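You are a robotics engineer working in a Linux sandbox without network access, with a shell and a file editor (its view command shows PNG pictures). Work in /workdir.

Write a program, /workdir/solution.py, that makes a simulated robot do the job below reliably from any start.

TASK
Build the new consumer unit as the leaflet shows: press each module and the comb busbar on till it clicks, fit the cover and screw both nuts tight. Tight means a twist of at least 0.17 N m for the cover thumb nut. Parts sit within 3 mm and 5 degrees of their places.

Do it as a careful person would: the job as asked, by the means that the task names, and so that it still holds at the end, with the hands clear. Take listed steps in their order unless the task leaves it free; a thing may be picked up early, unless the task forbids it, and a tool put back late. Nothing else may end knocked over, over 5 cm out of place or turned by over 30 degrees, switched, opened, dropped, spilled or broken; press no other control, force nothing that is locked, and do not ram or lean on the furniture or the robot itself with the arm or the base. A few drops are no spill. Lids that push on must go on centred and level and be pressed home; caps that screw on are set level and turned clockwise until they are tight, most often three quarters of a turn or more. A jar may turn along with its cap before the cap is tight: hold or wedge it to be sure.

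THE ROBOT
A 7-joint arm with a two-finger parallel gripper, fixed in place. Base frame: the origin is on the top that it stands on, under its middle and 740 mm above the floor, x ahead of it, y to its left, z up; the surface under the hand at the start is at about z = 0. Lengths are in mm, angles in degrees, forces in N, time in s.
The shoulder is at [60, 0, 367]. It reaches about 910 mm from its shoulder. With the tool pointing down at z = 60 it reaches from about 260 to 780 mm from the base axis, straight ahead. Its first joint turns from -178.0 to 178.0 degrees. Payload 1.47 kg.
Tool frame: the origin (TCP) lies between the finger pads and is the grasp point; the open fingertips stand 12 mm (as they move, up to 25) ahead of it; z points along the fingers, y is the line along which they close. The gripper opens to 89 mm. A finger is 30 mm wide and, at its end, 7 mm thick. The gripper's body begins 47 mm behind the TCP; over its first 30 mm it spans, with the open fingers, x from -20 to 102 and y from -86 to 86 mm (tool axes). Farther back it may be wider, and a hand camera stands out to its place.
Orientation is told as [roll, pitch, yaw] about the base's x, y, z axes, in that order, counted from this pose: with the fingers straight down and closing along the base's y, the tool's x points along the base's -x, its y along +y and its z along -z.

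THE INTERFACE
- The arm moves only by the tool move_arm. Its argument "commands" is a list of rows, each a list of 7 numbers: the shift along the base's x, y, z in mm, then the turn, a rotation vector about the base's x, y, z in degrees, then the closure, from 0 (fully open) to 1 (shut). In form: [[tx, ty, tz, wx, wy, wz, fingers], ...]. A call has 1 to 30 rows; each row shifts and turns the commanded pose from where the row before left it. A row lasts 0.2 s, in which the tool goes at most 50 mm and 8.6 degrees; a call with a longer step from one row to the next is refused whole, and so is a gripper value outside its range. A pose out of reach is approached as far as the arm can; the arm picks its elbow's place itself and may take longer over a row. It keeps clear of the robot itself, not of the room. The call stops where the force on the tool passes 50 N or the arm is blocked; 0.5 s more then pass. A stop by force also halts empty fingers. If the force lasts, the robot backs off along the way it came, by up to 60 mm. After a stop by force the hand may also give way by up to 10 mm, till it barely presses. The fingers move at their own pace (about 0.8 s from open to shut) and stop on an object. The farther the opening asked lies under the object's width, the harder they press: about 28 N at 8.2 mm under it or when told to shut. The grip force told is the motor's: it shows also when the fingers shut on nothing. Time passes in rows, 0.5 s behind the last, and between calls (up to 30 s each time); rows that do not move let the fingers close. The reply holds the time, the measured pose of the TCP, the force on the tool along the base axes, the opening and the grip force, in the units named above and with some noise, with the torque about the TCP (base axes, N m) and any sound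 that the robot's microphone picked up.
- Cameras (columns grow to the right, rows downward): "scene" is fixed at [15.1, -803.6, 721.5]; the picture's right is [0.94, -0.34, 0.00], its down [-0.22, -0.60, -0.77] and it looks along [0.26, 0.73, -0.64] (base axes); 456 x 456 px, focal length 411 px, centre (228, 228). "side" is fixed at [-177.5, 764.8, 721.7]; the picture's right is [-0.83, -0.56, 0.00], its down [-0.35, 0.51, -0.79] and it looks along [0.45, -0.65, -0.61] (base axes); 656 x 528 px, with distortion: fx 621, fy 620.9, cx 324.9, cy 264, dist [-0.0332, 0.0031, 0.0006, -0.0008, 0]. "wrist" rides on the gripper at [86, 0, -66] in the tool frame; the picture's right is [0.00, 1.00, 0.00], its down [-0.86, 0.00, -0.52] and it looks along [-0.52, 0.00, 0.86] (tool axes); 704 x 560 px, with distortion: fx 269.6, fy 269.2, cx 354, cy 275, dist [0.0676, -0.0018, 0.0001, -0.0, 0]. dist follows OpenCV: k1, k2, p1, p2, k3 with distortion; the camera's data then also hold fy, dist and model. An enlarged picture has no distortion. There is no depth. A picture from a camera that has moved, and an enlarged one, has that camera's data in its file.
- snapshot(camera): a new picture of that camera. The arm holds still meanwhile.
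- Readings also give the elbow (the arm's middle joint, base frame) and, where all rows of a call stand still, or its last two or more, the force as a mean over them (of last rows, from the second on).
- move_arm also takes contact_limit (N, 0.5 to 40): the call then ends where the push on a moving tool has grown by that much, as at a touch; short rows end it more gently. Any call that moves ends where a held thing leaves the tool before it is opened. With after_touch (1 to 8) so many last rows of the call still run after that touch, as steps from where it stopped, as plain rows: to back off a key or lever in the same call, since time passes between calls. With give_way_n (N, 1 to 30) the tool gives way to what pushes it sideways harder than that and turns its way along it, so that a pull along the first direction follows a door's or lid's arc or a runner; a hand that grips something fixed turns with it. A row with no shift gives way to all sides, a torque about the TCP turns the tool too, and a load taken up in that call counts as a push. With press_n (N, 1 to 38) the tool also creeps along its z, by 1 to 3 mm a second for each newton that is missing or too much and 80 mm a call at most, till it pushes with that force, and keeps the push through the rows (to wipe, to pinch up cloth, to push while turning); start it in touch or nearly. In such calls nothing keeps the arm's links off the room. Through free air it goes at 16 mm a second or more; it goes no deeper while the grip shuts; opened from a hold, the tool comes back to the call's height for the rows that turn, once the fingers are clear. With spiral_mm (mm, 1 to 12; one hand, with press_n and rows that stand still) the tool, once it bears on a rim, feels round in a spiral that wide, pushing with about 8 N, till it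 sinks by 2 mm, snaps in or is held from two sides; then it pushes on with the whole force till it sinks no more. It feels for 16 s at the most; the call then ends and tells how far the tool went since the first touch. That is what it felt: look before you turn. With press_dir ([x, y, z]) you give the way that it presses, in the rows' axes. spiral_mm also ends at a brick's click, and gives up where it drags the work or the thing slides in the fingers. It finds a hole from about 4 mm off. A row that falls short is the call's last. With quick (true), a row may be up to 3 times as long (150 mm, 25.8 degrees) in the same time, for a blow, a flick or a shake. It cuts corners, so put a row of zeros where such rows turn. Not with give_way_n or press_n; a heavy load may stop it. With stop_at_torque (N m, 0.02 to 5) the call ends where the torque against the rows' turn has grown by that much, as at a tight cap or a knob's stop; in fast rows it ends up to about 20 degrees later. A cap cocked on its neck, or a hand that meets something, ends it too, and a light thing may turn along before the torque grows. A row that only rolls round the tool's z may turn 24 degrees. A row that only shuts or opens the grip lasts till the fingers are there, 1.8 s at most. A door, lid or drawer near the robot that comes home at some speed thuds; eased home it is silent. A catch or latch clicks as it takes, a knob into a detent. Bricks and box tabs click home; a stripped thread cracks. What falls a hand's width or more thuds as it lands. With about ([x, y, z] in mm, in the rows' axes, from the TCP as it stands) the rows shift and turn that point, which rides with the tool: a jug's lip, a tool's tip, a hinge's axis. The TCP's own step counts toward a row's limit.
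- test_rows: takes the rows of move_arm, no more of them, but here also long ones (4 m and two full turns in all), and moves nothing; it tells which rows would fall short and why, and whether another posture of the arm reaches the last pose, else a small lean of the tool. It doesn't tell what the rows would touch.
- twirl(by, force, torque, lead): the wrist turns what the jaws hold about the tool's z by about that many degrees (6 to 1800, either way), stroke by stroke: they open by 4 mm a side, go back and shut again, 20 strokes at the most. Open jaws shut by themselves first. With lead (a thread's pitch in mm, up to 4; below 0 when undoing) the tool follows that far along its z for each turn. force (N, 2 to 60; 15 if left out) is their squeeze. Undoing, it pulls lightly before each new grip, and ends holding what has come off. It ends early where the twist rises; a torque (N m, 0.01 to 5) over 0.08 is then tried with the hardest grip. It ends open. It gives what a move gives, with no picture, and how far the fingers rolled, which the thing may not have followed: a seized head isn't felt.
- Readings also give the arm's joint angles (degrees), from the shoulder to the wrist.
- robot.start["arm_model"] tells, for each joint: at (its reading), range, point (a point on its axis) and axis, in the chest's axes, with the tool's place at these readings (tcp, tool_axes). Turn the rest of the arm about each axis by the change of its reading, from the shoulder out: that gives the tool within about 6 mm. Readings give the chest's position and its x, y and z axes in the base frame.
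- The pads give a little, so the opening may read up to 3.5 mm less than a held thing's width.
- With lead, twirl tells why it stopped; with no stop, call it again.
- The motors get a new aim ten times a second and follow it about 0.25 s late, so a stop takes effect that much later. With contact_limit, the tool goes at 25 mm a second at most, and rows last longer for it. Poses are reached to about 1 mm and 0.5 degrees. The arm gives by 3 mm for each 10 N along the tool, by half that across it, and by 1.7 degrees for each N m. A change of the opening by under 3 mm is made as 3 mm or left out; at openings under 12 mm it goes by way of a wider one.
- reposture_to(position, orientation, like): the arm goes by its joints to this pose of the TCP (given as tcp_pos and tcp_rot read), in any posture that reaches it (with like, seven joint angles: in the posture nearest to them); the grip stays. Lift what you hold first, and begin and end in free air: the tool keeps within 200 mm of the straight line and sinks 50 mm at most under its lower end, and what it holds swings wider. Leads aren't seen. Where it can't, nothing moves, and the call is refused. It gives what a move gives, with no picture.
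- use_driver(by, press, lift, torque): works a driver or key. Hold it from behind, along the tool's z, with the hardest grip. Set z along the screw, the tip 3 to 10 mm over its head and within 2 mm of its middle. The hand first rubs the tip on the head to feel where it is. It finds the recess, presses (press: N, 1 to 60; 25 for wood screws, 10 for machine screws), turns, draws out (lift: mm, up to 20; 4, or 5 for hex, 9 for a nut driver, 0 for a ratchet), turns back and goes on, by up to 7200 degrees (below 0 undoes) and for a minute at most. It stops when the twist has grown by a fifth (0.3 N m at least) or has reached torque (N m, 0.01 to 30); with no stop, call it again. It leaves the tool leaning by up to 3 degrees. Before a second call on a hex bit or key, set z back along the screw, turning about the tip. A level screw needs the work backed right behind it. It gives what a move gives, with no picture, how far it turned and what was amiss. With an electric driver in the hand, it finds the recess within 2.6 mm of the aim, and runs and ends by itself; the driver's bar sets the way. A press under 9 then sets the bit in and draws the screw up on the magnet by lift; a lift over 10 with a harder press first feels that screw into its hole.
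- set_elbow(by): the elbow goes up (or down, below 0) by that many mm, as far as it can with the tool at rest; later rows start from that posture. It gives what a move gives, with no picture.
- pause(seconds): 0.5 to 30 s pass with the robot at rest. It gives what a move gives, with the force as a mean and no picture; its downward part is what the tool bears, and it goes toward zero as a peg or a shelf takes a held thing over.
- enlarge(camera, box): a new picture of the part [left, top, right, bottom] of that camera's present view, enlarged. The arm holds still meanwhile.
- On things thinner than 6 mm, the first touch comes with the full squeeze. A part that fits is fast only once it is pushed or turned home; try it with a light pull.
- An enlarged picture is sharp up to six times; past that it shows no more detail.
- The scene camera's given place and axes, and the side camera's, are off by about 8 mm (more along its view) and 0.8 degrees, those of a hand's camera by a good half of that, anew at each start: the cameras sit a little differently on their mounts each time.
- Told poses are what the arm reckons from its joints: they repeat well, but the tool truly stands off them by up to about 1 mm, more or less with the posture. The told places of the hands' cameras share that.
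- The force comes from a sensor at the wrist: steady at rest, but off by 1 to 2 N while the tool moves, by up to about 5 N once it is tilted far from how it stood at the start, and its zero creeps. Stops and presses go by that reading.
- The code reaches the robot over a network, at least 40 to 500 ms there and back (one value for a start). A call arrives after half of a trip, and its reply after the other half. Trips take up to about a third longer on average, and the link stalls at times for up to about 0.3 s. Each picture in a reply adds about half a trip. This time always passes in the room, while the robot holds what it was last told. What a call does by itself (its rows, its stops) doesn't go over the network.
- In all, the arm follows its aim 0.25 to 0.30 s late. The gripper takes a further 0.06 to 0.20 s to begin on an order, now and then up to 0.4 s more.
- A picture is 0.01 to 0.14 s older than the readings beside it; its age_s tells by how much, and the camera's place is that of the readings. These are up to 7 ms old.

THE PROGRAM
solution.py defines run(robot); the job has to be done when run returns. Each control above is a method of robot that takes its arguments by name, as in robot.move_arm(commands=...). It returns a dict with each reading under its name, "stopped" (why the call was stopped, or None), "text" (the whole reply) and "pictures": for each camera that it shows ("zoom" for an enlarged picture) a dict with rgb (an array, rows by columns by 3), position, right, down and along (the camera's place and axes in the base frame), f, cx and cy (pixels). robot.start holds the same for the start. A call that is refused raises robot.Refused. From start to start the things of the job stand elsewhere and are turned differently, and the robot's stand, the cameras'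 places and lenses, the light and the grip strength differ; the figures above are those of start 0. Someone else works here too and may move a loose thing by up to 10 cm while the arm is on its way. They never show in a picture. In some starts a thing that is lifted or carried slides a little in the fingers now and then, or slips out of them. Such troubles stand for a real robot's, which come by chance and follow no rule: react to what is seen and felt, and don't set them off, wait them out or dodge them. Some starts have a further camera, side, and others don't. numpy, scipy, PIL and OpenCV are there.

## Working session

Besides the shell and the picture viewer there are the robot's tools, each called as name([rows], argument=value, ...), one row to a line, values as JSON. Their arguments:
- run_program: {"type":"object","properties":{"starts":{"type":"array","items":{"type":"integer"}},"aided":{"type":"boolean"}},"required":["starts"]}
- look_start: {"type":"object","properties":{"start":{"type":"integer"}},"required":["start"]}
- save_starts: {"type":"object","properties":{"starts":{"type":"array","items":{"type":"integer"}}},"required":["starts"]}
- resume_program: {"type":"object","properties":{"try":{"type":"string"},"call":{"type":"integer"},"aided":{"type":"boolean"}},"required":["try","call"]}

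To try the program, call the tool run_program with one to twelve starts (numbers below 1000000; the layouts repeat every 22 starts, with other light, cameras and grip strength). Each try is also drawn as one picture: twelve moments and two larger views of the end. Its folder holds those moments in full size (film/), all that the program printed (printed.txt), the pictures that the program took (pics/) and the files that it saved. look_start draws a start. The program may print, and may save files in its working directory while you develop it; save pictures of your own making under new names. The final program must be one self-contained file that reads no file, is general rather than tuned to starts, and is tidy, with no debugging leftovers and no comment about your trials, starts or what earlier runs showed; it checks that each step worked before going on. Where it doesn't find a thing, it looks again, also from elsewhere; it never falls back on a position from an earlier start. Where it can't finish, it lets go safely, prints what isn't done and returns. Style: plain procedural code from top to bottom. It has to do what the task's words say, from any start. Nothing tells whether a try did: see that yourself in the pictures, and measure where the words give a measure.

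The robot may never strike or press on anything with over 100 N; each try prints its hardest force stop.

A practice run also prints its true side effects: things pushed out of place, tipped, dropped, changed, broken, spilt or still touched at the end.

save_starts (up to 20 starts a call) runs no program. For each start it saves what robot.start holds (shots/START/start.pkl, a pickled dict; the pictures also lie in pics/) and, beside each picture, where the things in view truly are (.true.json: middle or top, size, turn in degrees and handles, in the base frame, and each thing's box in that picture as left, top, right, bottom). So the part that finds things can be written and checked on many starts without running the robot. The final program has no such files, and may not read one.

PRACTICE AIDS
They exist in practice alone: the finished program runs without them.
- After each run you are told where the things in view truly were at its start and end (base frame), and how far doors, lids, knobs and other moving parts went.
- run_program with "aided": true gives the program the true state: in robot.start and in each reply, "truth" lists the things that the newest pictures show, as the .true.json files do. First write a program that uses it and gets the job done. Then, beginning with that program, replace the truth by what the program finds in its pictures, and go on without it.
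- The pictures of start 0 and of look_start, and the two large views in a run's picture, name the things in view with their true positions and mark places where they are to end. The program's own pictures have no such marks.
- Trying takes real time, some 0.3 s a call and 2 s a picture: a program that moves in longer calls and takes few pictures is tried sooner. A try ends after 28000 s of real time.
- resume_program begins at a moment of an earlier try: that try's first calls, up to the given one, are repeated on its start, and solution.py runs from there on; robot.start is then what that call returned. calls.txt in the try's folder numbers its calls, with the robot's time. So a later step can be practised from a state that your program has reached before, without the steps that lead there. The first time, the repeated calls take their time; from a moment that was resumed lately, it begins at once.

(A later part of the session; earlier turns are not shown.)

```bash
cd /workdir; cat src/e_plan.py
```

```text
# ---------------------------------------------------------------- the arm and its paths

JOINT_POINTS = np.array([[60, 0, 367], [60, 0, 367], [60, 0, 660], [112.5, 0, 660],
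                         [35, 0, 1002.5], [35, 0, 1002.5], [-41, 0, 1099.5]])
JOINT_LIMITS = np.array([[-171, -112, -171, 1, -173, -91, -169], [171, 114, 171, 179.5, 173, 174, 169]])
# The wrist as usual, flipped either way, and flipped with the elbow aside, which reaches nearest to the robot.
SEEDS = np.array([[0, 5, 0, 115, 0, 60, 0], [0, 5, 0, 115, 140, -60, 0], [0, 5, 0, 115, -140, -60, 0],
                  [-60, 17, 65, 150, 145, -35, 0], [60, 17, -65, 150, -145, -35, 0]])
TOOL_AT_ZERO = pose(rot(z=180), (-41, 0, 1249.3))
CAMERA_ON_TOOL = pose(rot(z=90) @ rot(x=-31.13), (86.41, 0, -66.13))
DOWN = turn(y=180)
TRAVEL_HEIGHT = 120


def arm(joints):
    """Tool poses, joint points and joint axes for rows of joint angles."""
    T, points, axes = np.tile(np.eye(4), (len(joints), 1, 1)), [], []
    for i, point in enumerate(JOINT_POINTS):
        axis = np.eye(3)[2 - i % 2]
        points.append(T[:, :3, :3] @ point + T[:, :3, 3])
        axes.append(T[:, :3, :3] @ axis)
        T[:, :3, :3] = T[:, :3, :3] @ Rotation.from_rotvec(joints[:, i, None] * axis, degrees=True).as_matrix()
        T[:, :3, 3] = points[-1] - T[:, :3, :3] @ point
    return T @ TOOL_AT_ZERO, np.stack(points, 1), np.stack(axes, 1)


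def solve(tools, seeds):
    """Joint angles that reach the tool poses, and what each posture costs; inf if it fails. The elbow leans aside as in the seeds."""
    joints, ease = np.array(seeds, float), np.ones((len(seeds), 7))
    lean = np.sin(np.radians(joints[:, 1:3])).prod(1)
    ease[:, 2] = 0.05 + 4 * np.abs(lean)
    for _ in range(35):
        T, points, axes = arm(joints)
        sin, cos = np.sin(np.radians(joints[:, 1:3])), np.cos(np.radians(joints[:, 1:3]))
        twist = Rotation.from_matrix(tools[:, :3, :3] @ T[:, :3, :3].transpose(0, 2, 1)).as_rotvec()
        error = np.c_[tools[:, :3, 3] - T[:, :3, 3], 200 * twist, 100 * (lean - sin.prod(1))]
        leaning = np.pad(100 * cos * sin[:, ::-1], ((0, 0), (1, 4)))[..., None]
        J = np.concatenate([np.cross(axes, T[:, None, :3, 3] - points), 200 * axes, leaning], 2) * ease[..., None]
        step = np.degrees(J @ np.linalg.solve(J.transpose(0, 2, 1) @ J + 50 * np.eye(7), error[..., None]))[..., 0] * ease
        joints += step * np.minimum(1, 25 / np.abs(step).max(1, keepdims=True).clip(1e-9))
        joints[:, :6], joints[:, 6] = joints[:, :6].clip(*JOINT_LIMITS[:, :6]), (joints[:, 6] + 180) % 360 - 180
    off_column = np.linalg.norm(points[:, 4, :2] - JOINT_POINTS[0, :2], axis=1) - 150
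    margin = np.c_[np.minimum(joints - JOINT_LIMITS[0], JOINT_LIMITS[1] - joints), off_column / 2].clip(-1)
    cost = (joints[:, 4] / 110) ** 2 + np.exp(-margin / 8).sum(1) + np.exp(-np.abs(joints[:, 5]) / 10) + 4 * np.abs(lean)
    return joints, np.where((np.linalg.norm(error[:, :6], axis=1) < 0.5) & (margin.min(1) >= 0), cost, np.inf)


def postures(tools):
    """The best elbow-up posture for each tool pose, and its cost. Postures that have led to trouble cost more."""
    wrist = tools[:, :3, 3] - 240 * tools[:, :3, 2] - JOINT_POINTS[0]
    facing = np.degrees(np.arctan2(wrist[:, 1], wrist[:, 0]))[:, None] * np.eye(7)[0]
    joints, cost = solve(np.tile(tools, (len(SEEDS), 1, 1)), (facing + SEEDS[:, None]).reshape(-1, 7))
    cost += sum(0.8 * np.exp(-(span(joints, posture) / 20) ** 2) for posture in state['shunned'])
    best = cost.reshape(len(SEEDS), -1).argmin(0) * len(tools) + np.arange(len(tools))
    return joints[best], cost[best]


def lowest(shape, poses):
    return (poses[..., 2, :3] @ corners(shape).T).min(-1) + poses[..., 2, 3]


def link_gaps(joints):
    """How far the forearm and the wrist's housings keep off everything in these postures."""
    _, points, axes = arm(joints)
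    centres = [points[:, 3] + share * (points[:, 4] - points[:, 3]) for share in (0, 0.35, 0.7)]
    centres += [points[:, 5] + side * axes[:, 5] for side in (-30, 30)] + [points[:, 6] - back * axes[:, 6] for back in (50, 100)]
    gaps = clearance(box(45, 45, 45)[None], [shift(*point) for point in np.vstack(centres)], obstacles(things['column']))
    return np.minimum(gaps.reshape(len(centres), -1), np.array(centres)[:, :, 2] - 45).min(0)


def span(a, b):
    """How far apart two postures are; the joints near the hand count for less."""
    return np.abs((b - a) * (1, 1, 1, 1, 0.6, 0.6, 0.3)).max(-1)


def route(start, goal, gap, part=None):
    """Postures that lead from one posture to another, above the bench's things and around the tall ones."""
    bodies = [(hand_shape(gap), np.eye(4))] + ([(part['solid'], part['in_hand'])] if part else [])

    def gaps(joints):
        tools = arm(joints)[0]
        heights = np.min([lowest(shape, tools @ T) for shape, T in bodies], 0) - TRAVEL_HEIGHT + 35
        rooms = np.min([clearance(shape, tools @ T, obstacles(part)) for shape, T in bodies], 0)
        return np.c_[heights, rooms, link_gaps(joints) + 8]

    def clear(a, b):
        joints = np.linspace(a, b, int(span(a, b) / 2.5) + 2)
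        near_ends = [end - 3 + 0.1 * np.abs(joints - q).max(1, keepdims=True) for end, q in zip(ends, (start, goal))]
        return (gaps(joints) > np.minimum(*near_ends).clip(None, 20)).all()

    ends, random = gaps(np.array([start, goal])), np.random.default_rng()
    trees, path = [[[start]], [[goal]]], [start, goal] if clear(start, goal) else None
    for n in range(800):
        if path:
            break
        stray = min(2, 0.3 + n / 80) * random.normal((0, -5, 0, 0, 0, 0, 0), (15, 15, 0, 18, 20, 20, 30))
        aim = (start + random.random(7) * (goal - start) + stray).clip(*JOINT_LIMITS)
        branch = min(trees[n % 2], key=lambda way: span(way[-1], aim))
        tip = branch[-1] + (aim - branch[-1]) * min(1, 30 / span(branch[-1], aim))
        if clear(branch[-1], tip):
            trees[n % 2].append(branch + [tip])
            rest = min(trees[1 - n % 2], key=lambda way: span(way[-1], tip))
            if clear(tip, rest[-1]):
                path = (branch + [tip] + rest[::-1])[::1 - 2 * (n % 2)]
    if path is None:
        raise RuntimeError('there is no clear way for the arm')
    stops = [0]
    while stops[-1] < len(path) - 1:
        stops.append(next(k for k in range(len(path) - 1, stops[-1], -1) if k == stops[-1] + 1 or clear(path[stops[-1]], path[k])))
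    return [path[k] for k in stops[1:]]


# ---------------------------------------------------------------- grips and carries

def make_grips(part, zones, sideways):
    """The ways to grip a part. A zone is the box between the pads, the axis along which they close, and its turn.

    Each grip has the tool's pose in the part's frame, the width gripped, and a cost that falls with the area held.
    """
    tools, widths, costs = [], [], []
    for zone, axis, frame in zones:
        ends, across = zone[:6].reshape(2, 3), np.eye(3)[axis]
        width = np.ptp(ends[:, axis])
        patch = np.array(list(itertools.product(*[[0] if k == axis else np.linspace(-0.46, 0.46, 12) for k in range(3)])))
        patch = apply(frame, ends.mean(0) + patch * np.ptp(ends, axis=0))
        first = np.array([0, 0, -1.0] if axis < 2 else [1.0, 0, 0])
        base = frame @ pose(np.c_[np.cross(across, first), across, first], ends.mean(0))
        for flip, lean, depth, aside in itertools.product((0, 180), range(0, 360, 15), (-4, -1.5, 1, 3, 5, 7.5, 12, 17), sideways):
            T = base @ turn(z=flip) @ turn(y=lean) @ shift(aside, 0, depth - fingertip(width))
            on_pad = apply(inv(T), patch) - (0, 0, fingertip(width))
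            held = (np.abs(on_pad[:, 0]) < 14) & (on_pad[:, 2] < -0.5) & (on_pad[:, 2] > -35)
            area = held.mean() * np.prod(np.ptp(ends, axis=0)) / width
            if area > 45:
                lever = np.linalg.norm(patch[held].mean(0) - bounds(part['shape']).mean(0))
                tools.append(T)
                widths.append(width)
                costs.append(150 / area + abs(on_pad[held, 0].mean()) / 25 + lever / 60)
    grips = {'tool': np.array(tools), 'width': np.array(widths), 'cost': np.array(costs)}
    free = np.zeros(len(tools), bool)
    for width in set(widths):
        some = grips['width'] == width
        free[some] = clearance(hand_shape(width + 4), grips['tool'][some], [dict(part, pose=np.eye(4))], 3.0) > 1.6
    return chosen_grips(grips, free)


def chosen_grips(grips, chosen):
    return {key: values[chosen] for key, values in grips.items()}


def prepare(part, seats, stages, zones, sideways, lean):
    """Give a part its seats in the unit's frame, the stops on the way down to them, and its grips.

    A part is seated with a grip on its first zone, in which the tool leans by the given angle at most.
    """
    part.update(seats=seats, stages=stages, grips=make_grips(part, zones, sideways), lean=lean, width=None,
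                seating_width=np.ptp(zones[0][0][:6].reshape(2, 3)[:, zones[0][1]]))


def prepare_parts():
    for name, (x, ways, colour) in MODULES.items():
        half = 9 * ways - 0.2
        zones = [(box(half, 22.5, (47, 65.8)), 1, turn()), (box(half, 22.5, (25, 65.8)), 0, turn())]
        zones += [(box(half, (24 * s, 43 * s), (0, 45.9)), 2, turn()) for s in (-1, 1)]
        prepare(things[name], [shift(x, 0, 29.1)], [(2, 14), (0.2, 8)] if colour else [(2, 26), (0, 8)], zones, (-8.5, 0, 8.5), 8)
    zones = [(box(7.8, (-15.6, 3.9), (13, 22.3)), 0, turn()), (box(7.8, (-24.4, 1.1), (7, 11)), 1, turn(x=-28.7)),
             (box(7.8, (-15.6, 5.75), (8.3, 12.7)), 1, turn())]
    prepare(things['busbar'], [shift(18, -34.9, 66.7)], [(0, 30), (0, 12)], zones, (-14, -10, -5, 0, 5, 10, 14), 20)
    prepare(things['cover'], [shift(z=25.8)], [(0, 45), (0, 18)], [(box(20, (38.1, 53.8), (67, 81.2)), 1, turn())], (0,), 50)
    for name, x in NUTS.items():
        zones = [(box(8, 12.5, (11, 20.2)), 1, turn(z=yaw)) for yaw in range(0, 180, 30)]
        prepare(things[name], [shift(x, 0, 92.4) @ turn(z=yaw) for yaw in range(0, 360, 30)], [(0, 30), (0, 14)], zones, (0,), 8)


def grip_costs(tools, widths, others):
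    """What the tool poses cost for their lean and their tightness; inf where the hand doesn't fit."""
    costs = np.where(tools[:, 2, 2] < -0.2, (np.degrees(np.arccos(np.clip(-tools[:, 2, 2], -1, 1))) / 50) ** 2, np.inf)
    for width, slack in itertools.product(set(widths), (0, 8)):
        hand, some = hand_shape(width + slack), np.flatnonzero((widths == width) & np.isfinite(costs))
        height = lowest(hand, tools[some])
        costs[some] += np.where(height > 1.2, 0.5 / height.clip(1), np.inf)
        some = some[height > 1.2]
        room = clearance(hand, tools[some], others, 12.0)
        costs[some] += np.where(room > 1.2, 1.5 / room.clip(1), np.inf)
    return costs


def ways_out(T, joints, grip, width, part):
    """Paths from the tool pose T up to free air: a bare one for the open hand, with its gap, and a laden one."""
    resting, others = dict(part, pose=T @ inv(grip)), obstacles(part)
    outward = np.r_[T[:2, 3] - JOINT_POINTS[0, :2], 0]
    up, back = np.array([0, 0, 1.0]), -T[:3, 2]
    easy = up + 0.7 * unit(outward) * np.sign(450 - np.linalg.norm(outward))
    bends = [(20 * up, up), (20 * up, back), (20 * up, easy), (5 * up, back)]
    bends += [(rot(z=yaw) @ (25, 0, 8), easy) for yaw in range(0, 360, 45)]
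    rise = TRAVEL_HEIGHT - min(lowest(hand_shape(width), T), lowest(part['solid'], resting['pose']))
    ways = {'posture': joints}
    for corner, direction in bends:
        if direction[2] < 0.4 or (corner[:2].any() and 'bare' not in ways):
            continue
        hover = corner + direction / direction[2] * max(rise - corner[2], 25)
        tools = np.array([shift(*step) @ T for step in np.vstack([np.linspace(0, corner, 3), np.linspace(corner, hover, 14)[1:]])])
        load = clearance(part['solid'], tools @ inv(grip), others, 3.0)
        laden = 'laden' not in ways and load.min() > min(1, load[0]) - 1.5 and clearance(hand_shape(width), tools, others, 3.0).min() > 1.2
        gaps = [gap for gap in (width + 20, width + 13, width + 8) if 'bare' not in ways and gap < 88
                and clearance(hand_shape(gap), tools, others, 9.0).min() > (1.2 if gap < width + 9 else 4)
                and clearance(hand_shape(gap), tools, [resting], 3.0).min() > 1 and lowest(hand_shape(gap), T) > 1]
        if gaps or laden:
            path, cost = solve(tools, np.tile(joints, (len(tools), 1)))
            smooth = np.abs(np.diff(path, axis=0)).max() < 15 and np.ptp(path[:, 4]) < 60
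            if np.isfinite(cost).all() and smooth and link_gaps(path).min() > 12:
                way = {'corner': shift(*corner), 'hover': shift(*hover), 'joints': path[-1]}
                ways.update({'bare': way, 'gap': gaps[0]} if gaps else {}, **{'laden': way} if laden else {})
        if 'bare' in ways and 'laden' in ways:
            return ways
    return None


def plan_carry(part, grips, targets):
    """Choose one of the grips and one of the target poses for a part, with the ways to take it and to set it down."""
    others, held = obstacles(part), state['held'] is part
    if not held and len(grips['tool']):
        grips = dict(grips, cost=grips['cost'] + grip_costs(part['pose'] @ grips['tool'], grips['width'], others))
        grips = chosen_grips(grips, np.isfinite(grips['cost']))
    if not len(grips['tool']) or not targets:
        return None
    starts, effort = (state['joints'][None], 0) if held else postures(part['pose'] @ grips['tool'])
    tools = (np.array([T for T, _ in targets])[:, None] @ grips['tool']).reshape(-1, 4, 4)
    target_of, grip_of = np.divmod(np.arange(len(tools)), len(grips['tool']))
    rough = (np.array([cost for _, cost in targets])[:, None] + grips['cost'] + effort).ravel()
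    rank = rough + np.where(tools[:, 2, 2] < -0.2, 2 + 2 * tools[:, 2, 2], np.inf)
    order, picks = np.argsort(rank)[:min(6000, np.isfinite(rank).sum())], {}
    for first in range(0, len(order), 300):
        batch = order[first:first + 300]
        total = rough[batch] + grip_costs(tools[batch], grips['width'][grip_of[batch]], others)
        batch, total = batch[np.isfinite(total)], total[np.isfinite(total)]
        if not len(batch):
            continue
        joints, effort = postures(tools[batch])
        total += effort + np.abs(joints - starts[grip_of[batch]]).max(1) / 400
        for k in np.argsort(total)[:min(40, np.isfinite(total).sum())]:
            i = grip_of[batch[k]]
            grip, width = grips['tool'][i], grips['width'][i]
            if i not in picks:
                picks[i] = held or ways_out(part['pose'] @ grip, starts[i], grip, width, part)
            place = picks[i] and ways_out(tools[batch[k]], joints[k], grip, width, part)
            if place:
                return {'grip': grip, 'width': width, 'pick': picks[i], 'place': place, 'target': targets[target_of[batch[k]]][0]}
    return None


def free_spots(part):
    """Places on the bench with room around them, within easy reach, and their costs; the best few."""
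    points = np.stack(np.meshgrid(np.arange(-600, 700, 30), np.arange(-700, 700, 30), [0]), 3).reshape(-1, 3)
    reach, size = np.linalg.norm(points[:, :2] - JOINT_POINTS[0, :2], axis=1), size_of(part) / 2
    keep = (reach > 290) & (reach < 600) & (bench_margin(points) > size + 40)
    points, reach = points[keep], reach[keep]
    room = clearance(box(1, 1, (0, 150))[None], [shift(*point) for point in points], obstacles(part), 300.0) - size
    costs = np.where(room > 15, 50 / room.clip(1, 90), np.inf) + 80 / (bench_margin(points) - size).clip(1, 200)
    costs += np.abs(reach - 440) / 300 + np.linalg.norm(points - middle(part), axis=1) / 600
    spots = []
    while len(spots) < 4 and np.isfinite(costs).any():
        spots.append((points[costs.argmin()], costs.min()))
        costs[np.linalg.norm(points - spots[-1][0], axis=1) < 80] = np.inf
    return spots


def plan_aside(part, grips):
    """A carry that leaves a part on a free spot of the bench, upright if it can be."""
    spots = free_spots(part)
    for rest in sorted(part['rests'], key=lambda T: -round(T[2, 2], 1)):
        if lowest(part['shape'], rest) < 1:
            plan = plan_carry(part, grips, [(shift(*point) @ turn(z=yaw) @ rest, cost) for point, cost in spots for yaw in range(0, 360, 30)])
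            if plan:
                return dict(plan, final=False)
    return None


def held_grip(part):
    return {'tool': inv(part['in_hand'])[None], 'width': np.array([part['width']]), 'cost': np.zeros(1)}


def plan_step(part):
    """The carry that takes a part to its seat; failing that, one that leaves it better placed on the bench."""
    grips = held_grip(part) if state['held'] is part else part['grips']
    seating = (grips['tool'][:, 2, 2] < -np.cos(np.radians(part['lean']))) & (grips['width'] == part['seating_width'])
    plan = plan_carry(part, chosen_grips(grips, seating), [(things['unit']['pose'] @ T, 0) for T in part['seats']])
    plan = dict(plan, final=True) if plan else plan_aside(part, grips)
    if plan is None:
        raise RuntimeError('there is no way to move it')
    return plan


def viewpoints(thing, count):
    """Postures that show a thing well from differing sides, in the order in which to visit them."""
    centre, distance, tools = middle(thing), 220 + 0.3 * size_of(thing), []
    for yaw, slope, far in itertools.product(range(0, 360, 30), (0, 20, 40), (1, 1.3)):
        camera = turn(z=yaw) @ turn(x=180 - slope) @ shift(z=-distance * far)
        tools.append(shift(*centre) @ camera @ inv(CAMERA_ON_TOOL))
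    tools, hand = np.array(tools), hand_shape(88)
    tools = tools[(lowest(hand, tools) > TRAVEL_HEIGHT) & (clearance(hand, tools, obstacles()) > 30)]
    joints, costs = postures(tools)
    eyes, marks = (tools @ CAMERA_ON_TOOL)[:, :3, 3], apply(thing['pose'], corners(np.r_[bounds(thing['shape']).ravel()][None]))
    marks = centre + 0.7 * (marks - centre)
    hidden = [np.mean(trace(scenery(thing), eye, unit(marks - eye))[0] < np.linalg.norm(marks - eye, axis=1) - 25) for eye in eyes]
    rays = unit(eyes - centre)
    costs += 4 * np.array(hidden) + np.linalg.norm(eyes - centre, axis=1) / distance + 2 * (1 - rays[:, 2])
    costs[(link_gaps(joints) < 20) | (joints[:, 3] > 170)] = np.inf
    chosen, last = [], state['joints']
    while len(chosen) < count and np.isfinite(costs).any():
        k = np.argmin(costs + np.abs(joints - last).max(1) / 300)
        chosen.append(joints[k])
        last = joints[k]
        costs += 2 * np.exp(-(np.linalg.norm(rays - rays[k], axis=1) / 0.4) ** 2) + 0.7 * np.exp(-((joints[:, 6] - last[6]) / 50) ** 2)
    return chosen
```

```bash
cd /workdir; cat src/f_motion.py src/g_steps.py
```

```text
# ---------------------------------------------------------------- moving and looking

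def note(reply):
    """Keep a reply's readings; a held part rides with the tool."""
    state['tool'] = pose(Rotation.from_euler('xyz', reply['tcp_rot'], degrees=True).as_matrix(), reply['tcp_pos']) @ DOWN
    state['joints'], state['gap'] = np.array(reply['joint angles']), reply['finger_gap']
    state['heard'] += ' '.join(line for line in reply['text'].splitlines() if line.startswith('heard'))
    if state['held']:
        state['held']['pose'] = state['tool'] @ state['held']['in_hand']
    return reply


def glide(robot, T, speed=150, rest=0, **options):
    """Move the tool straight to the pose T."""
    offset, twist = T[:3, 3] - state['tool'][:3, 3], rotvec(T[:3, :3] @ state['tool'][:3, :3].T)
    count = min(30 - rest, 1 + int(max(np.linalg.norm(offset) / (0.2 * speed), np.linalg.norm(twist) / 6)))
    rows = [[*offset / count, *twist / count, state['closure']]] * count + [[0] * 6 + [state['closure']]] * rest
    return note(robot.move_arm(commands=np.array(rows).tolist(), **options))


def settle(robot, T, tolerance=0.45):
    """Close in on the pose T. The joints move in small jerks, so a small error is only half corrected at a time."""
    for _ in range(4):
        distance, angle = apart(T, state['tool'])
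        if distance < tolerance and angle < tolerance:
            break
        share, now = (1 if max(distance, angle) > 1.5 else 0.5), state['tool']
        step = pose(rot(*share * rotvec(T[:3, :3] @ now[:3, :3].T)) @ now[:3, :3], now[:3, 3] + share * (T - now)[:3, 3])
        glide(robot, step, 60, rest=1)


def set_gap(robot, gap):
    state['closure'] = float(np.clip(1 - gap / 88.7, 0, 1))
    return note(robot.move_arm(commands=[[0] * 6 + [state['closure']]] * 3))


def check_hold():
    """Raise if the part that should be in the hand has left it."""
    if state['held'] and state['gap'] < state['held']['width'] - 5:
        state['held'] = None
        raise RuntimeError('it slipped out of the fingers')


def lift(robot, height):
    """Raise the hand, and what it holds, straight up to a height."""
    low = lowest(hand_shape(state['gap']), state['tool'])
    if state['held']:
        low = min(low, lowest(state['held']['solid'], state['held']['pose']))
    glide(robot, shift(z=max(0, height - low)) @ state['tool'], 80, rest=2)


def swing(robot, joints):
    """Go to a posture by the joints, in pieces short enough to keep to the straight way between the postures."""
    ahead = list(np.linspace(state['joints'], joints, 2 + int(span(state['joints'], joints) / 70)))
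    while len(ahead) > 1:
        T = arm(ahead[1][None])[0][0]
        angles = Rotation.from_matrix((T @ DOWN)[:3, :3]).as_euler('xyz', degrees=True)
        try:
            reply = note(robot.reposture_to(position=T[:3, 3].tolist(), orientation=angles.tolist(), like=ahead[1].tolist()))
        except robot.Refused:
            if span(*ahead[:2]) > 6:
                ahead.insert(1, np.mean(ahead[:2], 0))
                continue
            reply = glide(robot, T)
        check_hold()
        if apart(T, state['tool'])[0] > 15:
            raise RuntimeError(f"the arm stopped on its way ({reply['stopped']})")
        ahead.pop(0)


def travel(robot, joints):
    for posture in route(state['joints'], joints, state['gap'], state['held']):
        swing(robot, posture)


def look(robot, points=None):
    """An enlarged picture from the hand camera that holds the given points, or the middle of its view."""
    size, frame = np.array([704, 560]), np.array([[140, 40], [630, 432]])
    if points is not None:
        uv = project(state['lens'], state['tool'] @ CAMERA_ON_TOOL @ state['mount'], points).clip(0, size)
        half = size / 2 * np.clip(((np.ptp(uv, axis=0) + 16) / size).max(), 0.18, 1)
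        frame = ((uv.min(0) + uv.max(0)) / 2).clip(half, size - half) + [-half, half]
    picture = robot.enlarge(camera='wrist', box=frame.round().astype(int).ravel().tolist())['pictures']['zoom']
    axes = Rotation.from_matrix(np.c_[picture['right'], picture['down'], picture['along']]).as_matrix()
    told = pose(axes, picture['position'] - state['camera_offset'])
    hand = {'shape': hand_shape(state['gap'])[:-2], 'pose': told @ inv(CAMERA_ON_TOOL)}
    return {'image': cv2.GaussianBlur(picture['rgb'].astype(np.float32), (0, 0), 0.8), 'K': lens_of(picture),
            'told': told, 'hand': [hand], 'likeness': {}}


def lens_of(picture):
    return np.array([[picture['f'], 0, picture['cx'] - 0.5], [0, picture.get('fy', picture['f']), picture['cy'] - 0.5], [0, 0, 1]])


def around(thing, margin):
    """The corners of a thing's box, widened on the level by a margin."""
    points = apply(thing['pose'], corners(bounds(thing['shape']).reshape(1, 6)))
    return (points[:, None] + margin * np.array([[1, 0, 0], [-1, 0, 0], [0, 1, 0], [0, -1, 0]])).reshape(-1, 3)


def survey(robot, radius):
    """Pictures of the whole bench, from a ring high above it."""
    cameras = np.array([shift(x=JOINT_POINTS[0, 0]) @ turn(z=bearing) @ shift(radius, 0, 500) @ turn(x=180) for bearing in range(-120, 91, 30)])
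    stops, costs = postures(cameras @ inv(CAMERA_ON_TOOL))
    views = []
    for joints in stops[np.isfinite(costs)][::-1 if state['tool'][1, 3] > 0 else 1]:
        travel(robot, joints)
        views.append(look(robot))
    return views


# ---------------------------------------------------------------- getting to know the bench

def begin(robot):
    things.clear()
    things.update(make_parts())
    add_fixture('pedestal', [box((-215, 141), (-130, 219), (70, 101), 'slate'), disc(0, 0, 110, (0, 70), 'slate'),
                          disc(-90, 180, 45, (101, 1200), 'slate')])
    add_fixture('column', [disc(60, 0, 65, (101, 430), 'white')])
    prepare_parts()
    state.update(held=None, heard='', built=['unit'], shunned=[], closure=0.0,
                 mount=np.eye(4), height_slack=10, bench=np.array([[0, 0, -1e3]]))
    note(robot.start)
    picture = robot.start['pictures']['wrist']
    state['lens'] = lens_of(picture)
    state['camera_offset'] = picture['position'] - (state['tool'] @ CAMERA_ON_TOOL)[:3, 3]


def same_way(thing, T, model):
    """The blanking module looks alike both ways round: of its two poses, take the one that is like the model pose."""
    if thing['name'] == BLANK and model is not None and T[:3, 1] @ model[:3, 1] < 0:
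        return T @ turn(z=180)
    return T


def find(thing, views, least, centre=(250, 0), radius=900):
    """Search the views for a thing around a place, and keep its pose if it shows."""
    known, cell = scenery(thing), (3 if radius > 400 else 2) * (2 if size_of(thing) > 200 else 1)
    sure, T = search(thing, make_map(views, known, centre, radius, cell), known, thing['rests'])
    log('find', thing, T, sure)
    if sure > least:
        thing['pose'] = same_way(thing, T, thing['pose'])
        if in_block(thing, T):
            things['block']['pose'] = T @ shift(z=-8)
    return sure > least


def find_large_things(views):
    pixels = np.vstack([view['image'][:400:4, ::4].reshape(-1, 3) for view in views])
    state['white'] = np.median(pixels[pixels.min(1) > np.percentile(pixels.min(1), 91)], 0)
    state['bench'] = find_bench(make_map(views, scenery(), (250, 0), 950, 6))
    large = [things[name] for name in ('unit', 'leaflet', 'cover')]
    for thing in large:
        thing['pose'] = None
    for thing in large:
        find(thing, views, SURE / 3)


def take_stock(views):
    """Search views of the whole bench for everything that is still loose."""
    for thing in things.values():
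        if 'rests' in thing and thing['name'] not in state['built'] + ['block']:
            find(thing, views, 0.7 * SURE)


def mark_stands():
    """Modules that stand in a row do so in a slotted stand, which is in the hand's way as well."""
    upright = [things[name] for name in MODULES if things[name]['pose'] is not None and things[name]['pose'][2, 2] > 0.9]
    while upright:
        T = upright[0]['pose'] @ shift(z=-upright[0]['pose'][2, 3])
        places = apply(inv(T), [module['pose'][:3, 3] for module in upright])
        in_row = (np.abs(places[:, 0]) < 165) & (np.abs(places[:, 1]) < 8 + 0.1 * np.abs(places[:, 0]))
        if in_row.sum() > 1:
            row = places[in_row][np.argsort(places[in_row, 0])]
            frame = T @ shift(*row[0, :2]) @ turn(z=np.degrees(np.arctan2(*(row[-1] - row[0])[1::-1])))
            add_fixture(f"stand of the {upright[0]['name']}", [box((-24, np.ptp(row[:, 0]) + 24), 51, (0, 22), 'pine')], frame, False)
            for module in itertools.compress(upright, in_row):
                module['pose'] = same_way(module, module['pose'], T)
        upright = [module for module, taken in zip(upright, in_row) if not taken]


def calibrate(robot):
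    """Find the unit's exact pose and the camera's true place on the hand, from pictures all round it. Gives whether they fit."""
    base, views, fits = things['unit'], [], []
    for joints in viewpoints(base, 6):
        travel(robot, joints)
        views.append(look(robot, around(base, 15)))
    find(base, views, 0, middle(base), 400)
    for yaw in (0, 180):
        trial = dict(base, pose=shift(*base['pose'][:2, 3]) @ turn(z=heading(base['pose']) + yaw))
        fits.append(fit(trial, views, scenery(base), (10, 10, 0.5, 0.1, 0.1, 3), (14, 12, 10, 8, 6, 5, 4, 3, 2, 2, 1.5, 1, 1), mount_slack=(6, 0.7)))
    T, edges, mount = max(fits, key=lambda found: found[1])
    log('calibration', [round(float(f[1]), 2) for f in fits], mount[:3, 3], rotvec(mount[:3, :3]), T[:3, 3], heading(T))
    if edges > 0.55:
        base['pose'], state['mount'], state['height_slack'] = T, mount, 0.1
    return edges > 0.55


def mark_wall():
    """Keep out of what lies beyond the bench's back edge."""
    T, steps = things['unit']['pose'], np.arange(300, 900, 10)
    on_bench = bench_margin(apply(T, steps[:, None] * [0, 1, 0])) > 0
    back = steps[on_bench].max(initial=400)
    log('wall', back)
    add_fixture('wall', [box(1500, (back, back + 80), (0, 1500))], T, False)


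def explore(robot):
    """Find everything on the bench; look again from elsewhere while the unit can't be made out."""
    lift(robot, 400)
    for radius in (440, 330, 520):
        views = survey(robot, radius)
        find_large_things(views)
        if things['unit']['pose'] is not None and calibrate(robot):
            break
    else:
        raise RuntimeError("the unit's base can't be made out")
    take_stock(views)
    mark_stands()
    mark_wall()
    if things['block']['pose'] is None:
        find(things['block'], views, 0.5)
```

```bash
cd /workdir; cat src/h_job.py src/z_dev.py dev3.py show.sh
```

```text
# ---------------------------------------------------------------- handling the parts

def find_nearby(robot, part, least):
    """Search for a part where it is thought to be: in two close views, and in two wider ones if those leave doubt."""
    views = []
    for joints, margin in zip(viewpoints(part, 4), (60, 60, 130, 130)):
        travel(robot, joints)
        views.append(look(robot, around(part, margin)))
        if len(views) == 2 and find(part, views, 0.62, middle(part), 200):
            return True
    return find(part, views, least, middle(part), 220)


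def locate(robot, part):
    """Find a part's exact pose; where it isn't as last seen, look over the whole bench, each time from elsewhere."""
    if part['pose'] is not None and find_nearby(robot, part, SURE):
        return
    for radius, least in ((440, SURE), (330, 0.9 * SURE), (520, 0.8 * SURE)):
        part['pose'] = None
        take_stock(survey(robot, radius))
        if part['pose'] is not None and find_nearby(robot, part, least):
            return
    raise RuntimeError("it can't be found")


def reach(robot, T, limit=8):
    """Move the tool to T with care. Gives how far short of it a touch, or the arm's reach, ended the move."""
    reply = glide(robot, T, contact_limit=limit)
    short = apart(T, state['tool'])[0]
    log('reach', reply['stopped'] or ('SHORT' if short > 3 else None), short)
    check_hold()
    return short if reply['stopped'] or short > 3 else 0.0


def approach(robot, ways, kind):
    """Go to the upper end of the bare or the laden way, and give that way."""
    state['tried'] = ways['posture']
    travel(robot, ways[kind]['joints'])
    return ways[kind]


def leave(robot, way):
    """Take the way out from where the tool is."""
    start = state['tool']
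    for step, speed in ((way['corner'], 40), (way['hover'], 100)):
        glide(robot, step @ start, speed)
        check_hold()


def see_in_hand(part, view):
    """Fit the held part in a view: close to how it was gripped, unless it has plainly slid or turned between the pads."""
    tool, pads = state['tool'], shift(z=fingertip(state['gap']) - 10)

    def fitted(nudge, slack):
        trial = dict(part, pose=tool @ pads @ nudge @ inv(pads) @ part['gripped'])
        return fit(trial, [view], scenery(part), slack, (3, 2.5, 2, 1.5, 1, 0.8, 0.8), tool[:3, :3])[:2]

    T, edges = fitted(np.eye(4), (1.5, 0.5, 1.5, 0.4, 0.5, 0.4))
    slid = apart(T, tool @ part['gripped'])[0] > 2.5
    if slid or edges < 0.75:
        nudges = [shift(z=z) @ turn(y=lean) for z in (-3, 0, 6) for lean in (-10, -5, 0, 5, 10)]
        moved, most = max((fitted(nudge, (3, 0.5, 3, 1, 4, 1)) for nudge in nudges), key=lambda found: found[1])
        log('loose', edges, most)
        if slid or most > max(edges + 0.15, 0.4):
            T, part['gripped'] = moved, inv(tool) @ moved
    log('in hand', edges, part, inv(tool) @ T)
    part.update(pose=T, in_hand=inv(tool) @ T)


def check_grip(part, plan, view):
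    """Raise if the held part no longer sits in the fingers as the plan needs it to."""
    see_in_hand(part, view)
    distance, angle = apart(plan['grip'], inv(part['in_hand']))
    if distance > 2.5 or angle > 3:
        raise RuntimeError('it has moved in the fingers')


def take(robot, part, plan):
    """Grip a part as planned and lift it."""
    ways, planned = plan['pick'], part['pose']
    set_gap(robot, ways['gap'])
    way = approach(robot, ways, 'bare')
    sure, T = judge(part, planned, [look(robot, around(part, 25))], scenery(part), 4)
    log('hover', part, T, sure, apart(planned, T))
    if sure < 0.7 * SURE or apart(planned, T)[0] > 6:
        raise RuntimeError("it isn't where it was")
    part['pose'], T = T, T @ plan['grip']
    settle(robot, way['hover'] @ T, 0.6)
    start = state['tool']
    if reach(robot, way['corner'] @ T) > 3 or reach(robot, T) > 3:
        glide(robot, start, 60)
        raise RuntimeError("the fingers didn't get down to it")
    settle(robot, T, 0.6)
    in_hand = inv(state['tool']) @ part['pose']
    part.update(gripped=in_hand, in_hand=in_hand, width=plan['width'])
    set_gap(robot, plan['width'] - 10)
    log('grip', state['gap'], DEV['reply']['grip_force'], DEV['reply']['force'])
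    if not -4.5 < state['gap'] - plan['width'] < 2.5:
        let_go(robot, ways)
        raise RuntimeError("the fingers didn't close on it as they should")
    state['held'] = part
    leave(robot, ways['laden'])


def let_go(robot, ways):
    state['held'] = None
    set_gap(robot, ways['gap'])
    leave(robot, ways['bare'])


def put_down(robot, part, plan):
    """Stand the held part on the bench."""
    way = approach(robot, plan['place'], 'laden')
    check_grip(part, plan, look(robot, around(part, 15)))
    T = plan['target'] @ inv(part['in_hand'])
    settle(robot, way['hover'] @ T, 0.6)
    start = state['tool']
    if reach(robot, way['corner'] @ T) > 3 or reach(robot, shift(z=-4) @ T, 4) > 8:
        glide(robot, start, 60)
        raise RuntimeError('it met something on its way down to the bench')
    log('put', part['pose'][2, 3] - plan['target'][2, 3])
    let_go(robot, plan['place'])


# ---------------------------------------------------------------- fitting the parts

def built_unit():
    """The unit and what is already fitted to it, as one thing."""
    fitted = [shifted(things[name]['shape'], things[name]['seat'][:3, 3]) for name in state['built'][1:]]
    return dict(things['unit'], shape=np.vstack([things['unit']['shape'], *fitted]))


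def press(robot, force, strokes=np.zeros((6, 2)), **options):
    """Push down with a force, shifting by the strokes along and across the rail meanwhile."""
    rows = [[*things['unit']['pose'][:3, :2] @ stroke, 0, 0, 0, state['closure']] for stroke in strokes]
    note(robot.move_arm(commands=np.array(rows).tolist(), press_n=force, press_dir=[0, 0, -1], **options))
    log('press', force, options, DEV['reply']['force'], DEV['reply']['text'] if options else '')
    check_hold()


def height_over(part, seat):
    return part['pose'][2, 3] - seat[2, 3]


def line_up(robot, part, plan):
    """Lower the held part to just over its seat, steering by pictures that show both. Gives the seat as last seen."""
    part['seat'], built = inv(things['unit']['pose']) @ plan['target'], built_unit()
    approach(robot, plan['place'], 'laden')
    for aside, height in part['stages'] + part['stages'][-1:]:
        target = dict(part, pose=built['pose'] @ part['seat'])
        view = look(robot, np.vstack([around(part, 15), around(target, 30)]))
        check_grip(part, plan, view)
        built['pose'], edges, _ = fit(built, [view], [part], (3, 3, 0.5, 0.05, 0.05, 0.5), (3, 2, 1.5, 1, 0.8))
        log('sight', edges, (inv(things['unit']['pose']) @ built['pose'])[:3, 3], 'off', inv(built['pose'] @ part['seat']) @ part['pose'])
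        stage = built['pose'] @ shift(aside, 0, height) @ part['seat']
        rise = max(0, height_over(part, stage))
        settle(robot, shift(z=rise) @ stage @ inv(part['in_hand']))
        if rise > 2 and reach(robot, stage @ inv(part['in_hand'])) > 1.5:
            break
        log('lowered', (inv(stage) @ part['pose'])[:3, 3])
    return built['pose'] @ part['seat']


def set_on(robot, part, seat, highest):
    """Lower the held part till it bears on its seat. If it stays higher than that, it has met a rim: feel for the way in."""
    if height_over(part, seat) < 26:
        reach(robot, shift(z=-2 - height_over(part, seat)) @ state['tool'], 5)
    log('lowered', (inv(seat) @ part['pose'])[:3, 3])
    if height_over(part, seat) > highest and height_over(part, seat) < 26:
        if part['name'] in MODULES:
            press(robot, 9, np.repeat([(-0.7, 0), (0, 0), (0.7, 0), (0, -1), (0, 1), (0, -1), (0, 0)], (2, 8, 2, 2, 4, 2, 2), 0))
        else:
            press(robot, 8, spiral_mm=3)
        log('at', (inv(seat) @ part['pose'])[:3, 3])
    if height_over(part, seat) > highest:
        raise RuntimeError('it caught on its way down to its seat')


def press_home(robot, part, seat):
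    """Press a module or the busbar on, harder and harder, till it is heard to click."""
    set_on(robot, part, seat, 3.5)
    for force in (14, 22, 30, 37, 38):
        if 'snap' not in state['heard']:
            press(robot, force)
            log('at', (inv(seat) @ part['pose'])[:3, 3])
            if height_over(part, seat) > 2.5:
                break
    bottomed = height_over(part, seat) < 0
    press(robot, 3)
    if 'snap' not in state['heard']:
        if part['name'] == BLANK and bottomed:
            part['gripped'] = part['gripped'] @ turn(z=180)
        raise RuntimeError("it didn't click")


def screw_on(robot, part, seat):
    """Set a nut on its stud and turn it till the twist shows it to be tight."""
    set_on(robot, part, seat, 8.1)
    state['held'] = None
    for _ in range(6):
        reply = note(robot.twirl(by=1080, force=15, torque=0.25, lead=1.0))
        state['closure'] = 1 - state['gap'] / 88.7
        log('twirl', (inv(seat) @ state['tool'] @ part['in_hand'])[:3, 3], reply['text'])
        if 'torque asked for' in (reply['stopped'] or ''):
            return
    raise RuntimeError("it doesn't come tight")


def check_seat(robot, part):
    """Raise unless pictures from two sides show the part on its seat."""
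    part['pose'] = seat = things['unit']['pose'] @ part['seat']
    views = []
    for joints in viewpoints(part, 2):
        travel(robot, joints)
        views.append(look(robot, around(part, 30)))
    part['pose'], edges, _ = fit(part, views, scenery(part), (3,) * 6, (5, 4, 3, 2, 1.5, 1, 1))
    off = inv(things['unit']['pose']) @ part['pose'] - part['seat']
    log('seated', edges, inv(seat) @ part['pose'])
    if edges < 0.45 or (np.abs(off[:3, 3]) > (2.2, 2.8, 3.8)).any() or np.linalg.norm(off[:3, 2]) > np.radians(4):
        raise RuntimeError("it doesn't sit in its place")


def carry_once(robot, part):
    """Take a part to its seat and make it fast there, or else to a better place on the bench. Gives whether it is fitted."""
    if state['held']:
        see_in_hand(part, look(robot, around(part, 15)))
    else:
        locate(robot, part)
    plan = plan_step(part)
    log('plan', plan['final'], plan['width'], plan['place']['gap'], plan['grip'][:3, 3], plan['grip'][:3, 2], plan['target'][:3, 3])
    if not state['held']:
        take(robot, part, plan)
    if not plan['final']:
        put_down(robot, part, plan)
        return False
    state['heard'] = ''
    seat = line_up(robot, part, plan)
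    if part['name'] in NUTS:
        screw_on(robot, part, seat)
    elif part['name'] == 'cover':
        set_on(robot, part, seat, 1.8)
    else:
        press_home(robot, part, seat)
    let_go(robot, plan['place'])
    check_seat(robot, part)
    return True


def install(robot, part):
    """Fit a part. After a mishap begin anew from free air, and in another posture if that comes nearly as easy."""
    state.update(shunned=[], tried=state['joints'])
    for _ in range(14):
        try:
            if carry_once(robot, part):
                state['built'].append(part['name'])
                return
        except (RuntimeError, robot.Refused) as trouble:
            print(f"{part['name']}: {trouble}")
            log('TROUBLE', part['name'], str(trouble))
            state['shunned'].append(state['tried'])
            lift(robot, TRAVEL_HEIGHT + 10)
            if state['held'] and state['gap'] < part['width'] - 5:
                state['held'] = None
    raise RuntimeError(f"the {part['name']} can't be fitted")


def put_away(robot, part):
    """Stand the held part on a free spot; failing that, lower it where it is till it rests, and let it go."""
    try:
        plan = plan_aside(part, held_grip(part))
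        if plan:
            put_down(robot, part, plan)
    except (RuntimeError, robot.Refused) as trouble:
        print(f"{part['name']}: {trouble}")
    if state['held']:
        glide(robot, shift(z=-5 - lowest(part['solid'], part['pose'])) @ state['tool'], contact_limit=4)
        state['held'] = None
        set_gap(robot, part['width'] + 10)


def run(robot):
    order = [*MODULES, 'busbar', 'cover', *NUTS]
    begin(robot)
    try:
        explore(robot)
        for name in order:
            log('=====', name)
            install(robot, things[name])
    except (RuntimeError, robot.Refused) as trouble:
        print(f"Stopped, since {trouble}. Not fitted: {', '.join(name for name in order if name not in state['built'])}.")
        if state['held']:
            put_away(robot, state['held'])
    lift(robot, 200)


import pickle, time, traceback
np.set_printoptions(precision=1, suppress=True, linewidth=200)
DEV = {'views': [], 'truth': [], 'tag': '', 't': 0, 'calls': 0, 'log': [], 'last': None}
_look, _note, _swing, _run = look, note, swing, run
def _fmt(x):
    if isinstance(x, (float, np.floating)): return '%.2f' % x
    if isinstance(x, tuple): x = np.array(x)
    if isinstance(x, np.ndarray) and x.shape == (4, 4): return '%s %s' % (x[:3, 3], rotvec(x[:3, :3]))
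    return str(x).replace('\n', ' | ')
def log(*a):
    a = list(a)
    if a[0] == 'reach':
        if not a[1]: return
        a[1] = 'TOUCH' if 'force on the tool changed' in a[1] else a[1]
    if a[0] == 'in hand':
        part, H = a[2:]; change = H @ inv(part['in_hand']); c = apply(part['in_hand'], bounds(part['shape']).mean(0))
        a[2:] = [apply(change, c) - c, rotvec(change[:3, :3])]
    elif len(a) > 2 and isinstance(a[1], dict):
        T = a[2]
        a[1:3] = [a[1]['name'][:8], None if T is None else '%s yaw %.0f up %s' % (middle(dict(a[1], pose=T)).round(1), heading(T), T[2, :3].round(1))]
    if a[0] == '=====': DEV['tag'] = a[1]
    DEV['log'].append('[%d v%d %.0fs] ' % (DEV['calls'], len(DEV['views']) - 1, DEV['t']) + ' '.join(_fmt(x) for x in a))
def look(robot, points=None):
    v = _look(robot, points)
    DEV['views'].append(dict(jpg=cv2.imencode('.jpg', v['image'].round().astype(np.uint8), [1, 95, cv2.IMWRITE_JPEG_SAMPLING_FACTOR, cv2.IMWRITE_JPEG_SAMPLING_FACTOR_444])[1], K=v['K'], told=v['told'], hand=v['hand'], tag=DEV['tag'], mount=state['mount'],
                             poses={n: t['pose'] for n, t in things.items()}, held=state['held'] and state['held']['name'], t=DEV['t'], tool=state['tool'], joints=state['joints'], gap=state['gap'], built=list(state['built']), truth=DEV.get('lasttruth'), call=DEV['calls']))
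    return v
def swing(robot, joints):
    _swing(robot, joints)
    if np.abs(joints - state['joints'])[[1, 3, 4, 5, 6]].max() > 15: log('swing off', joints.round(), state['joints'].round())
class Spy:
    def __init__(self, robot): self.r = robot
    def __getattr__(self, name):
        f = getattr(self.r, name)
        if name in ('start', 'Refused'): return f
        def call(**k):
            r = f(**k); DEV['calls'] += 1; DEV['t'] = r.get('time_s', DEV['t'])
            if 'truth' in r: DEV['lasttruth'] = r['truth']
            if name != 'enlarge': DEV['reply'] = r
            if len(DEV['views']) < 14: DEV['truth'] += r.get('truth', [])
            s = [l for l in r['text'].split('\n') if any(w in l.lower() for w in ('sound', 'thud', 'click', 'crack', 'heard'))]
            if s: log('SOUND', s)
            if r.get('stopped') and 'contact_limit' not in k: log('STOP', name, r['stopped'], r.get('tcp_pos'), r.get('finger_gap'))
            return r
        return call
def run(robot):
    t0 = time.process_time(); DEV['tag'] = 'survey'
    try:
        _run(Spy(robot))
    except Exception:
        print(traceback.format_exc()[-500:]); log(traceback.format_exc())
    finally:
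        log('cpu', time.process_time() - t0, 'built', len(state['built']) - 1); print(DEV['log'][-1])
        open('log.txt', 'w').write('\n'.join(DEV['log']) + '\n')
        pickle.dump(dict(views=DEV['views'], truth=DEV['truth'], state={k: v for k, v in state.items() if k != 'held'},
                         things={n: {k: v for k, v in t.items() if k != 'grips'} for n, t in things.items()}), open('o.pkl', 'wb'))
import pickle,sys,time,os,glob
_f=[f for f in sorted(glob.glob('/workdir/src/[a-h]_*.py'))]
exec(compile(''.join(open(f).read() for f in _f),'all','exec'))
import dev
from mont import mont
np.set_printoptions(precision=2,suppress=True,linewidth=170)
if 'state' not in globals(): state={}
state['mount']=np.eye(4); state['shunned']=[]
def oldviews(O):
    V=[]
    for tag,T,pic,gap in O:
        v=dev.view(pic,T); M=pose(Rotation.from_euler('xyz',(-31.13,0,90),degrees=True).as_matrix(),(86.41,0,-66.13))
        told=v['T'].copy(); told[:3,3]=T[:3,3]+(told@inv(M))[:3,:3]@M[:3,3]
        im=v['im'].astype(np.float32)
        if 'dist' in pic:
            m=cv2.undistort(np.full(im.shape[:2],255,np.uint8),v['K'],np.array(pic['dist']))<250
            im=cv2.inpaint(v['im'],m.astype(np.uint8),1,cv2.INPAINT_NS).astype(np.float32) if 0 else im
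        V.append(dict(im=v['im'],image=cv2.GaussianBlur(im,(0,0),.8),K=v['K'],told=told,hand=[dict(shape=hand_shape(gap)[:-2],pose=told@inv(M))],tag=tag))
    return V
def wire(v,things,s=1,im=None):
    if im is None: im=cv2.resize(np.clip(v['image'],0,255).astype(np.uint8)[...,::-1],None,fx=s,fy=s,interpolation=cv2.INTER_CUBIC)
    c=camera_of(v)
    for t in things:
        e=visible_edges(v,c,t['shape'],t['pose'],[o for o in things if o is not t]+v['hand'],1.5)
        for a in project(v['K'],c,apply(t['pose'],e[0])): cv2.circle(im,tuple(int(x) for x in (a+.5)*s),1,(255,0,255),-1)
    return im
NAMES={'consumer unit cover':'cover','red isolator switch':'isolator','earth leakage breaker':'rcd','purple toggle breaker':'purple','blue toggle breaker':'blue','orange toggle breaker':'orange','yellow toggle breaker':'yellow','green toggle breaker':'green','grey blanking module':'blank','comb busbar':'busbar','cover thumb nut':'nut','consumer unit leaflet':'leaflet','grooved block':'block','slotted stand':'stand'}
def tlist(t):
    o=[]
    for x in t:
        n=NAMES[x['name']]
        if not any(a==n and np.linalg.norm(np.array(x['centre'])-b['centre'])<8 for a,b in o): o.append((n,x))
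    return o
def centred(R,c,sh): return pose(R,np.array(c)-R@bounds(sh).mean(0))
NAMES.update({'earth leakage breaker':'earth leakage breaker','grey blanking module':'blanking module',**{f'{c} toggle breaker':f'{c} breaker' for c in 'purple blue orange yellow green'.split()}})
def white_of(V):
    px=np.vstack([v['image'][30:420:4,40:660:4].reshape(-1,3) for v in V]); m=px.min(1); return np.median(px[m>np.percentile(m,93)],0)
class Lazy(dict):
    def __missing__(self,k):
        if k!='image': raise KeyError(k)
        self[k]=cv2.imdecode(self['jpg'],1).astype(np.float32); return self[k]
def loadrun(d):
    o=pickle.load(open(f'/workdir/runs/{d}/o.pkl','rb'))
    o['views']=[Lazy(v,likeness={}) for v in o['views']]
    things.clear(); things.update(make_parts())
    add_fixture('pedestal', [box((-215, 141), (-130, 219), (70, 101), 'slate'), disc(0, 0, 110, (0, 70), 'slate'), disc(-90, 180, 45, (101, 1200), 'slate')])
    add_fixture('column', [disc(60, 0, 65, (101, 430), 'white')])
    state.update(o['state']); state['held']=None; state['shunned']=[]
    return o['views'],tlist(o['truth'])
def err(th,T,t):
    c=middle(dict(th,pose=T)); e=[(np.linalg.norm(c-x['centre']),(heading(T)-x['yaw']+180)%360-180 if x['tilt']<80 else 0) for a,x in t if a in th['name']]
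    return '%.0f/%.0f'%min(e) if e else '?'

def log(*a):
    a=list(a)
    if len(a)>2 and isinstance(a[1],dict):
        T=a[2]; a[1:3]=[a[1]['name'][:8],None if T is None else '%s yaw %.0f up %s'%(middle(dict(a[1],pose=T)).round(1),heading(T),T[2,:3].round(1))]
    print(*[round(float(x),2) if isinstance(x,(float,np.floating)) else x for x in a])
def at(run,i=-1):
    """load a run and set things/state as they were at view i"""
    d=os.path.basename(sorted(glob.glob(f'/workdir/runs/{run}*'))[0]); V,t=loadrun(d); o=pickle.load(open(f'/workdir/runs/{d}/o.pkl','rb')); v=V[i]
    prepare_parts()
    for n,x in o['things'].items():
        if n not in things: things[n]=x
        if 'seat' in x: things[n]['seat']=x['seat']
        things[n]['pose']=v['poses'].get(n)
    state.update(mount=v['mount'],tool=v['tool'],joints=v['joints'],gap=v['gap'],built=list(v['built']))
    if v['held']:
        p=state['held']=things[v['held']]; p.update(in_hand=inv(v['tool'])@p['pose'],width=v['gap'])
    return V,t
#!/bin/sh
# show.sh run [from-regex] : compact log
sed -n "/${2:-.}/,\$p" runs/$1*/log.txt | sed 's/| joint angles.*chest axes: [^|]*//; s/time_s.*| force/force/; s/stopped in row \([0-9]*\): the force on the tool changed[^[]*/TOUCH /; s/  */ /g' | cut -c1-${3:-300}
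```

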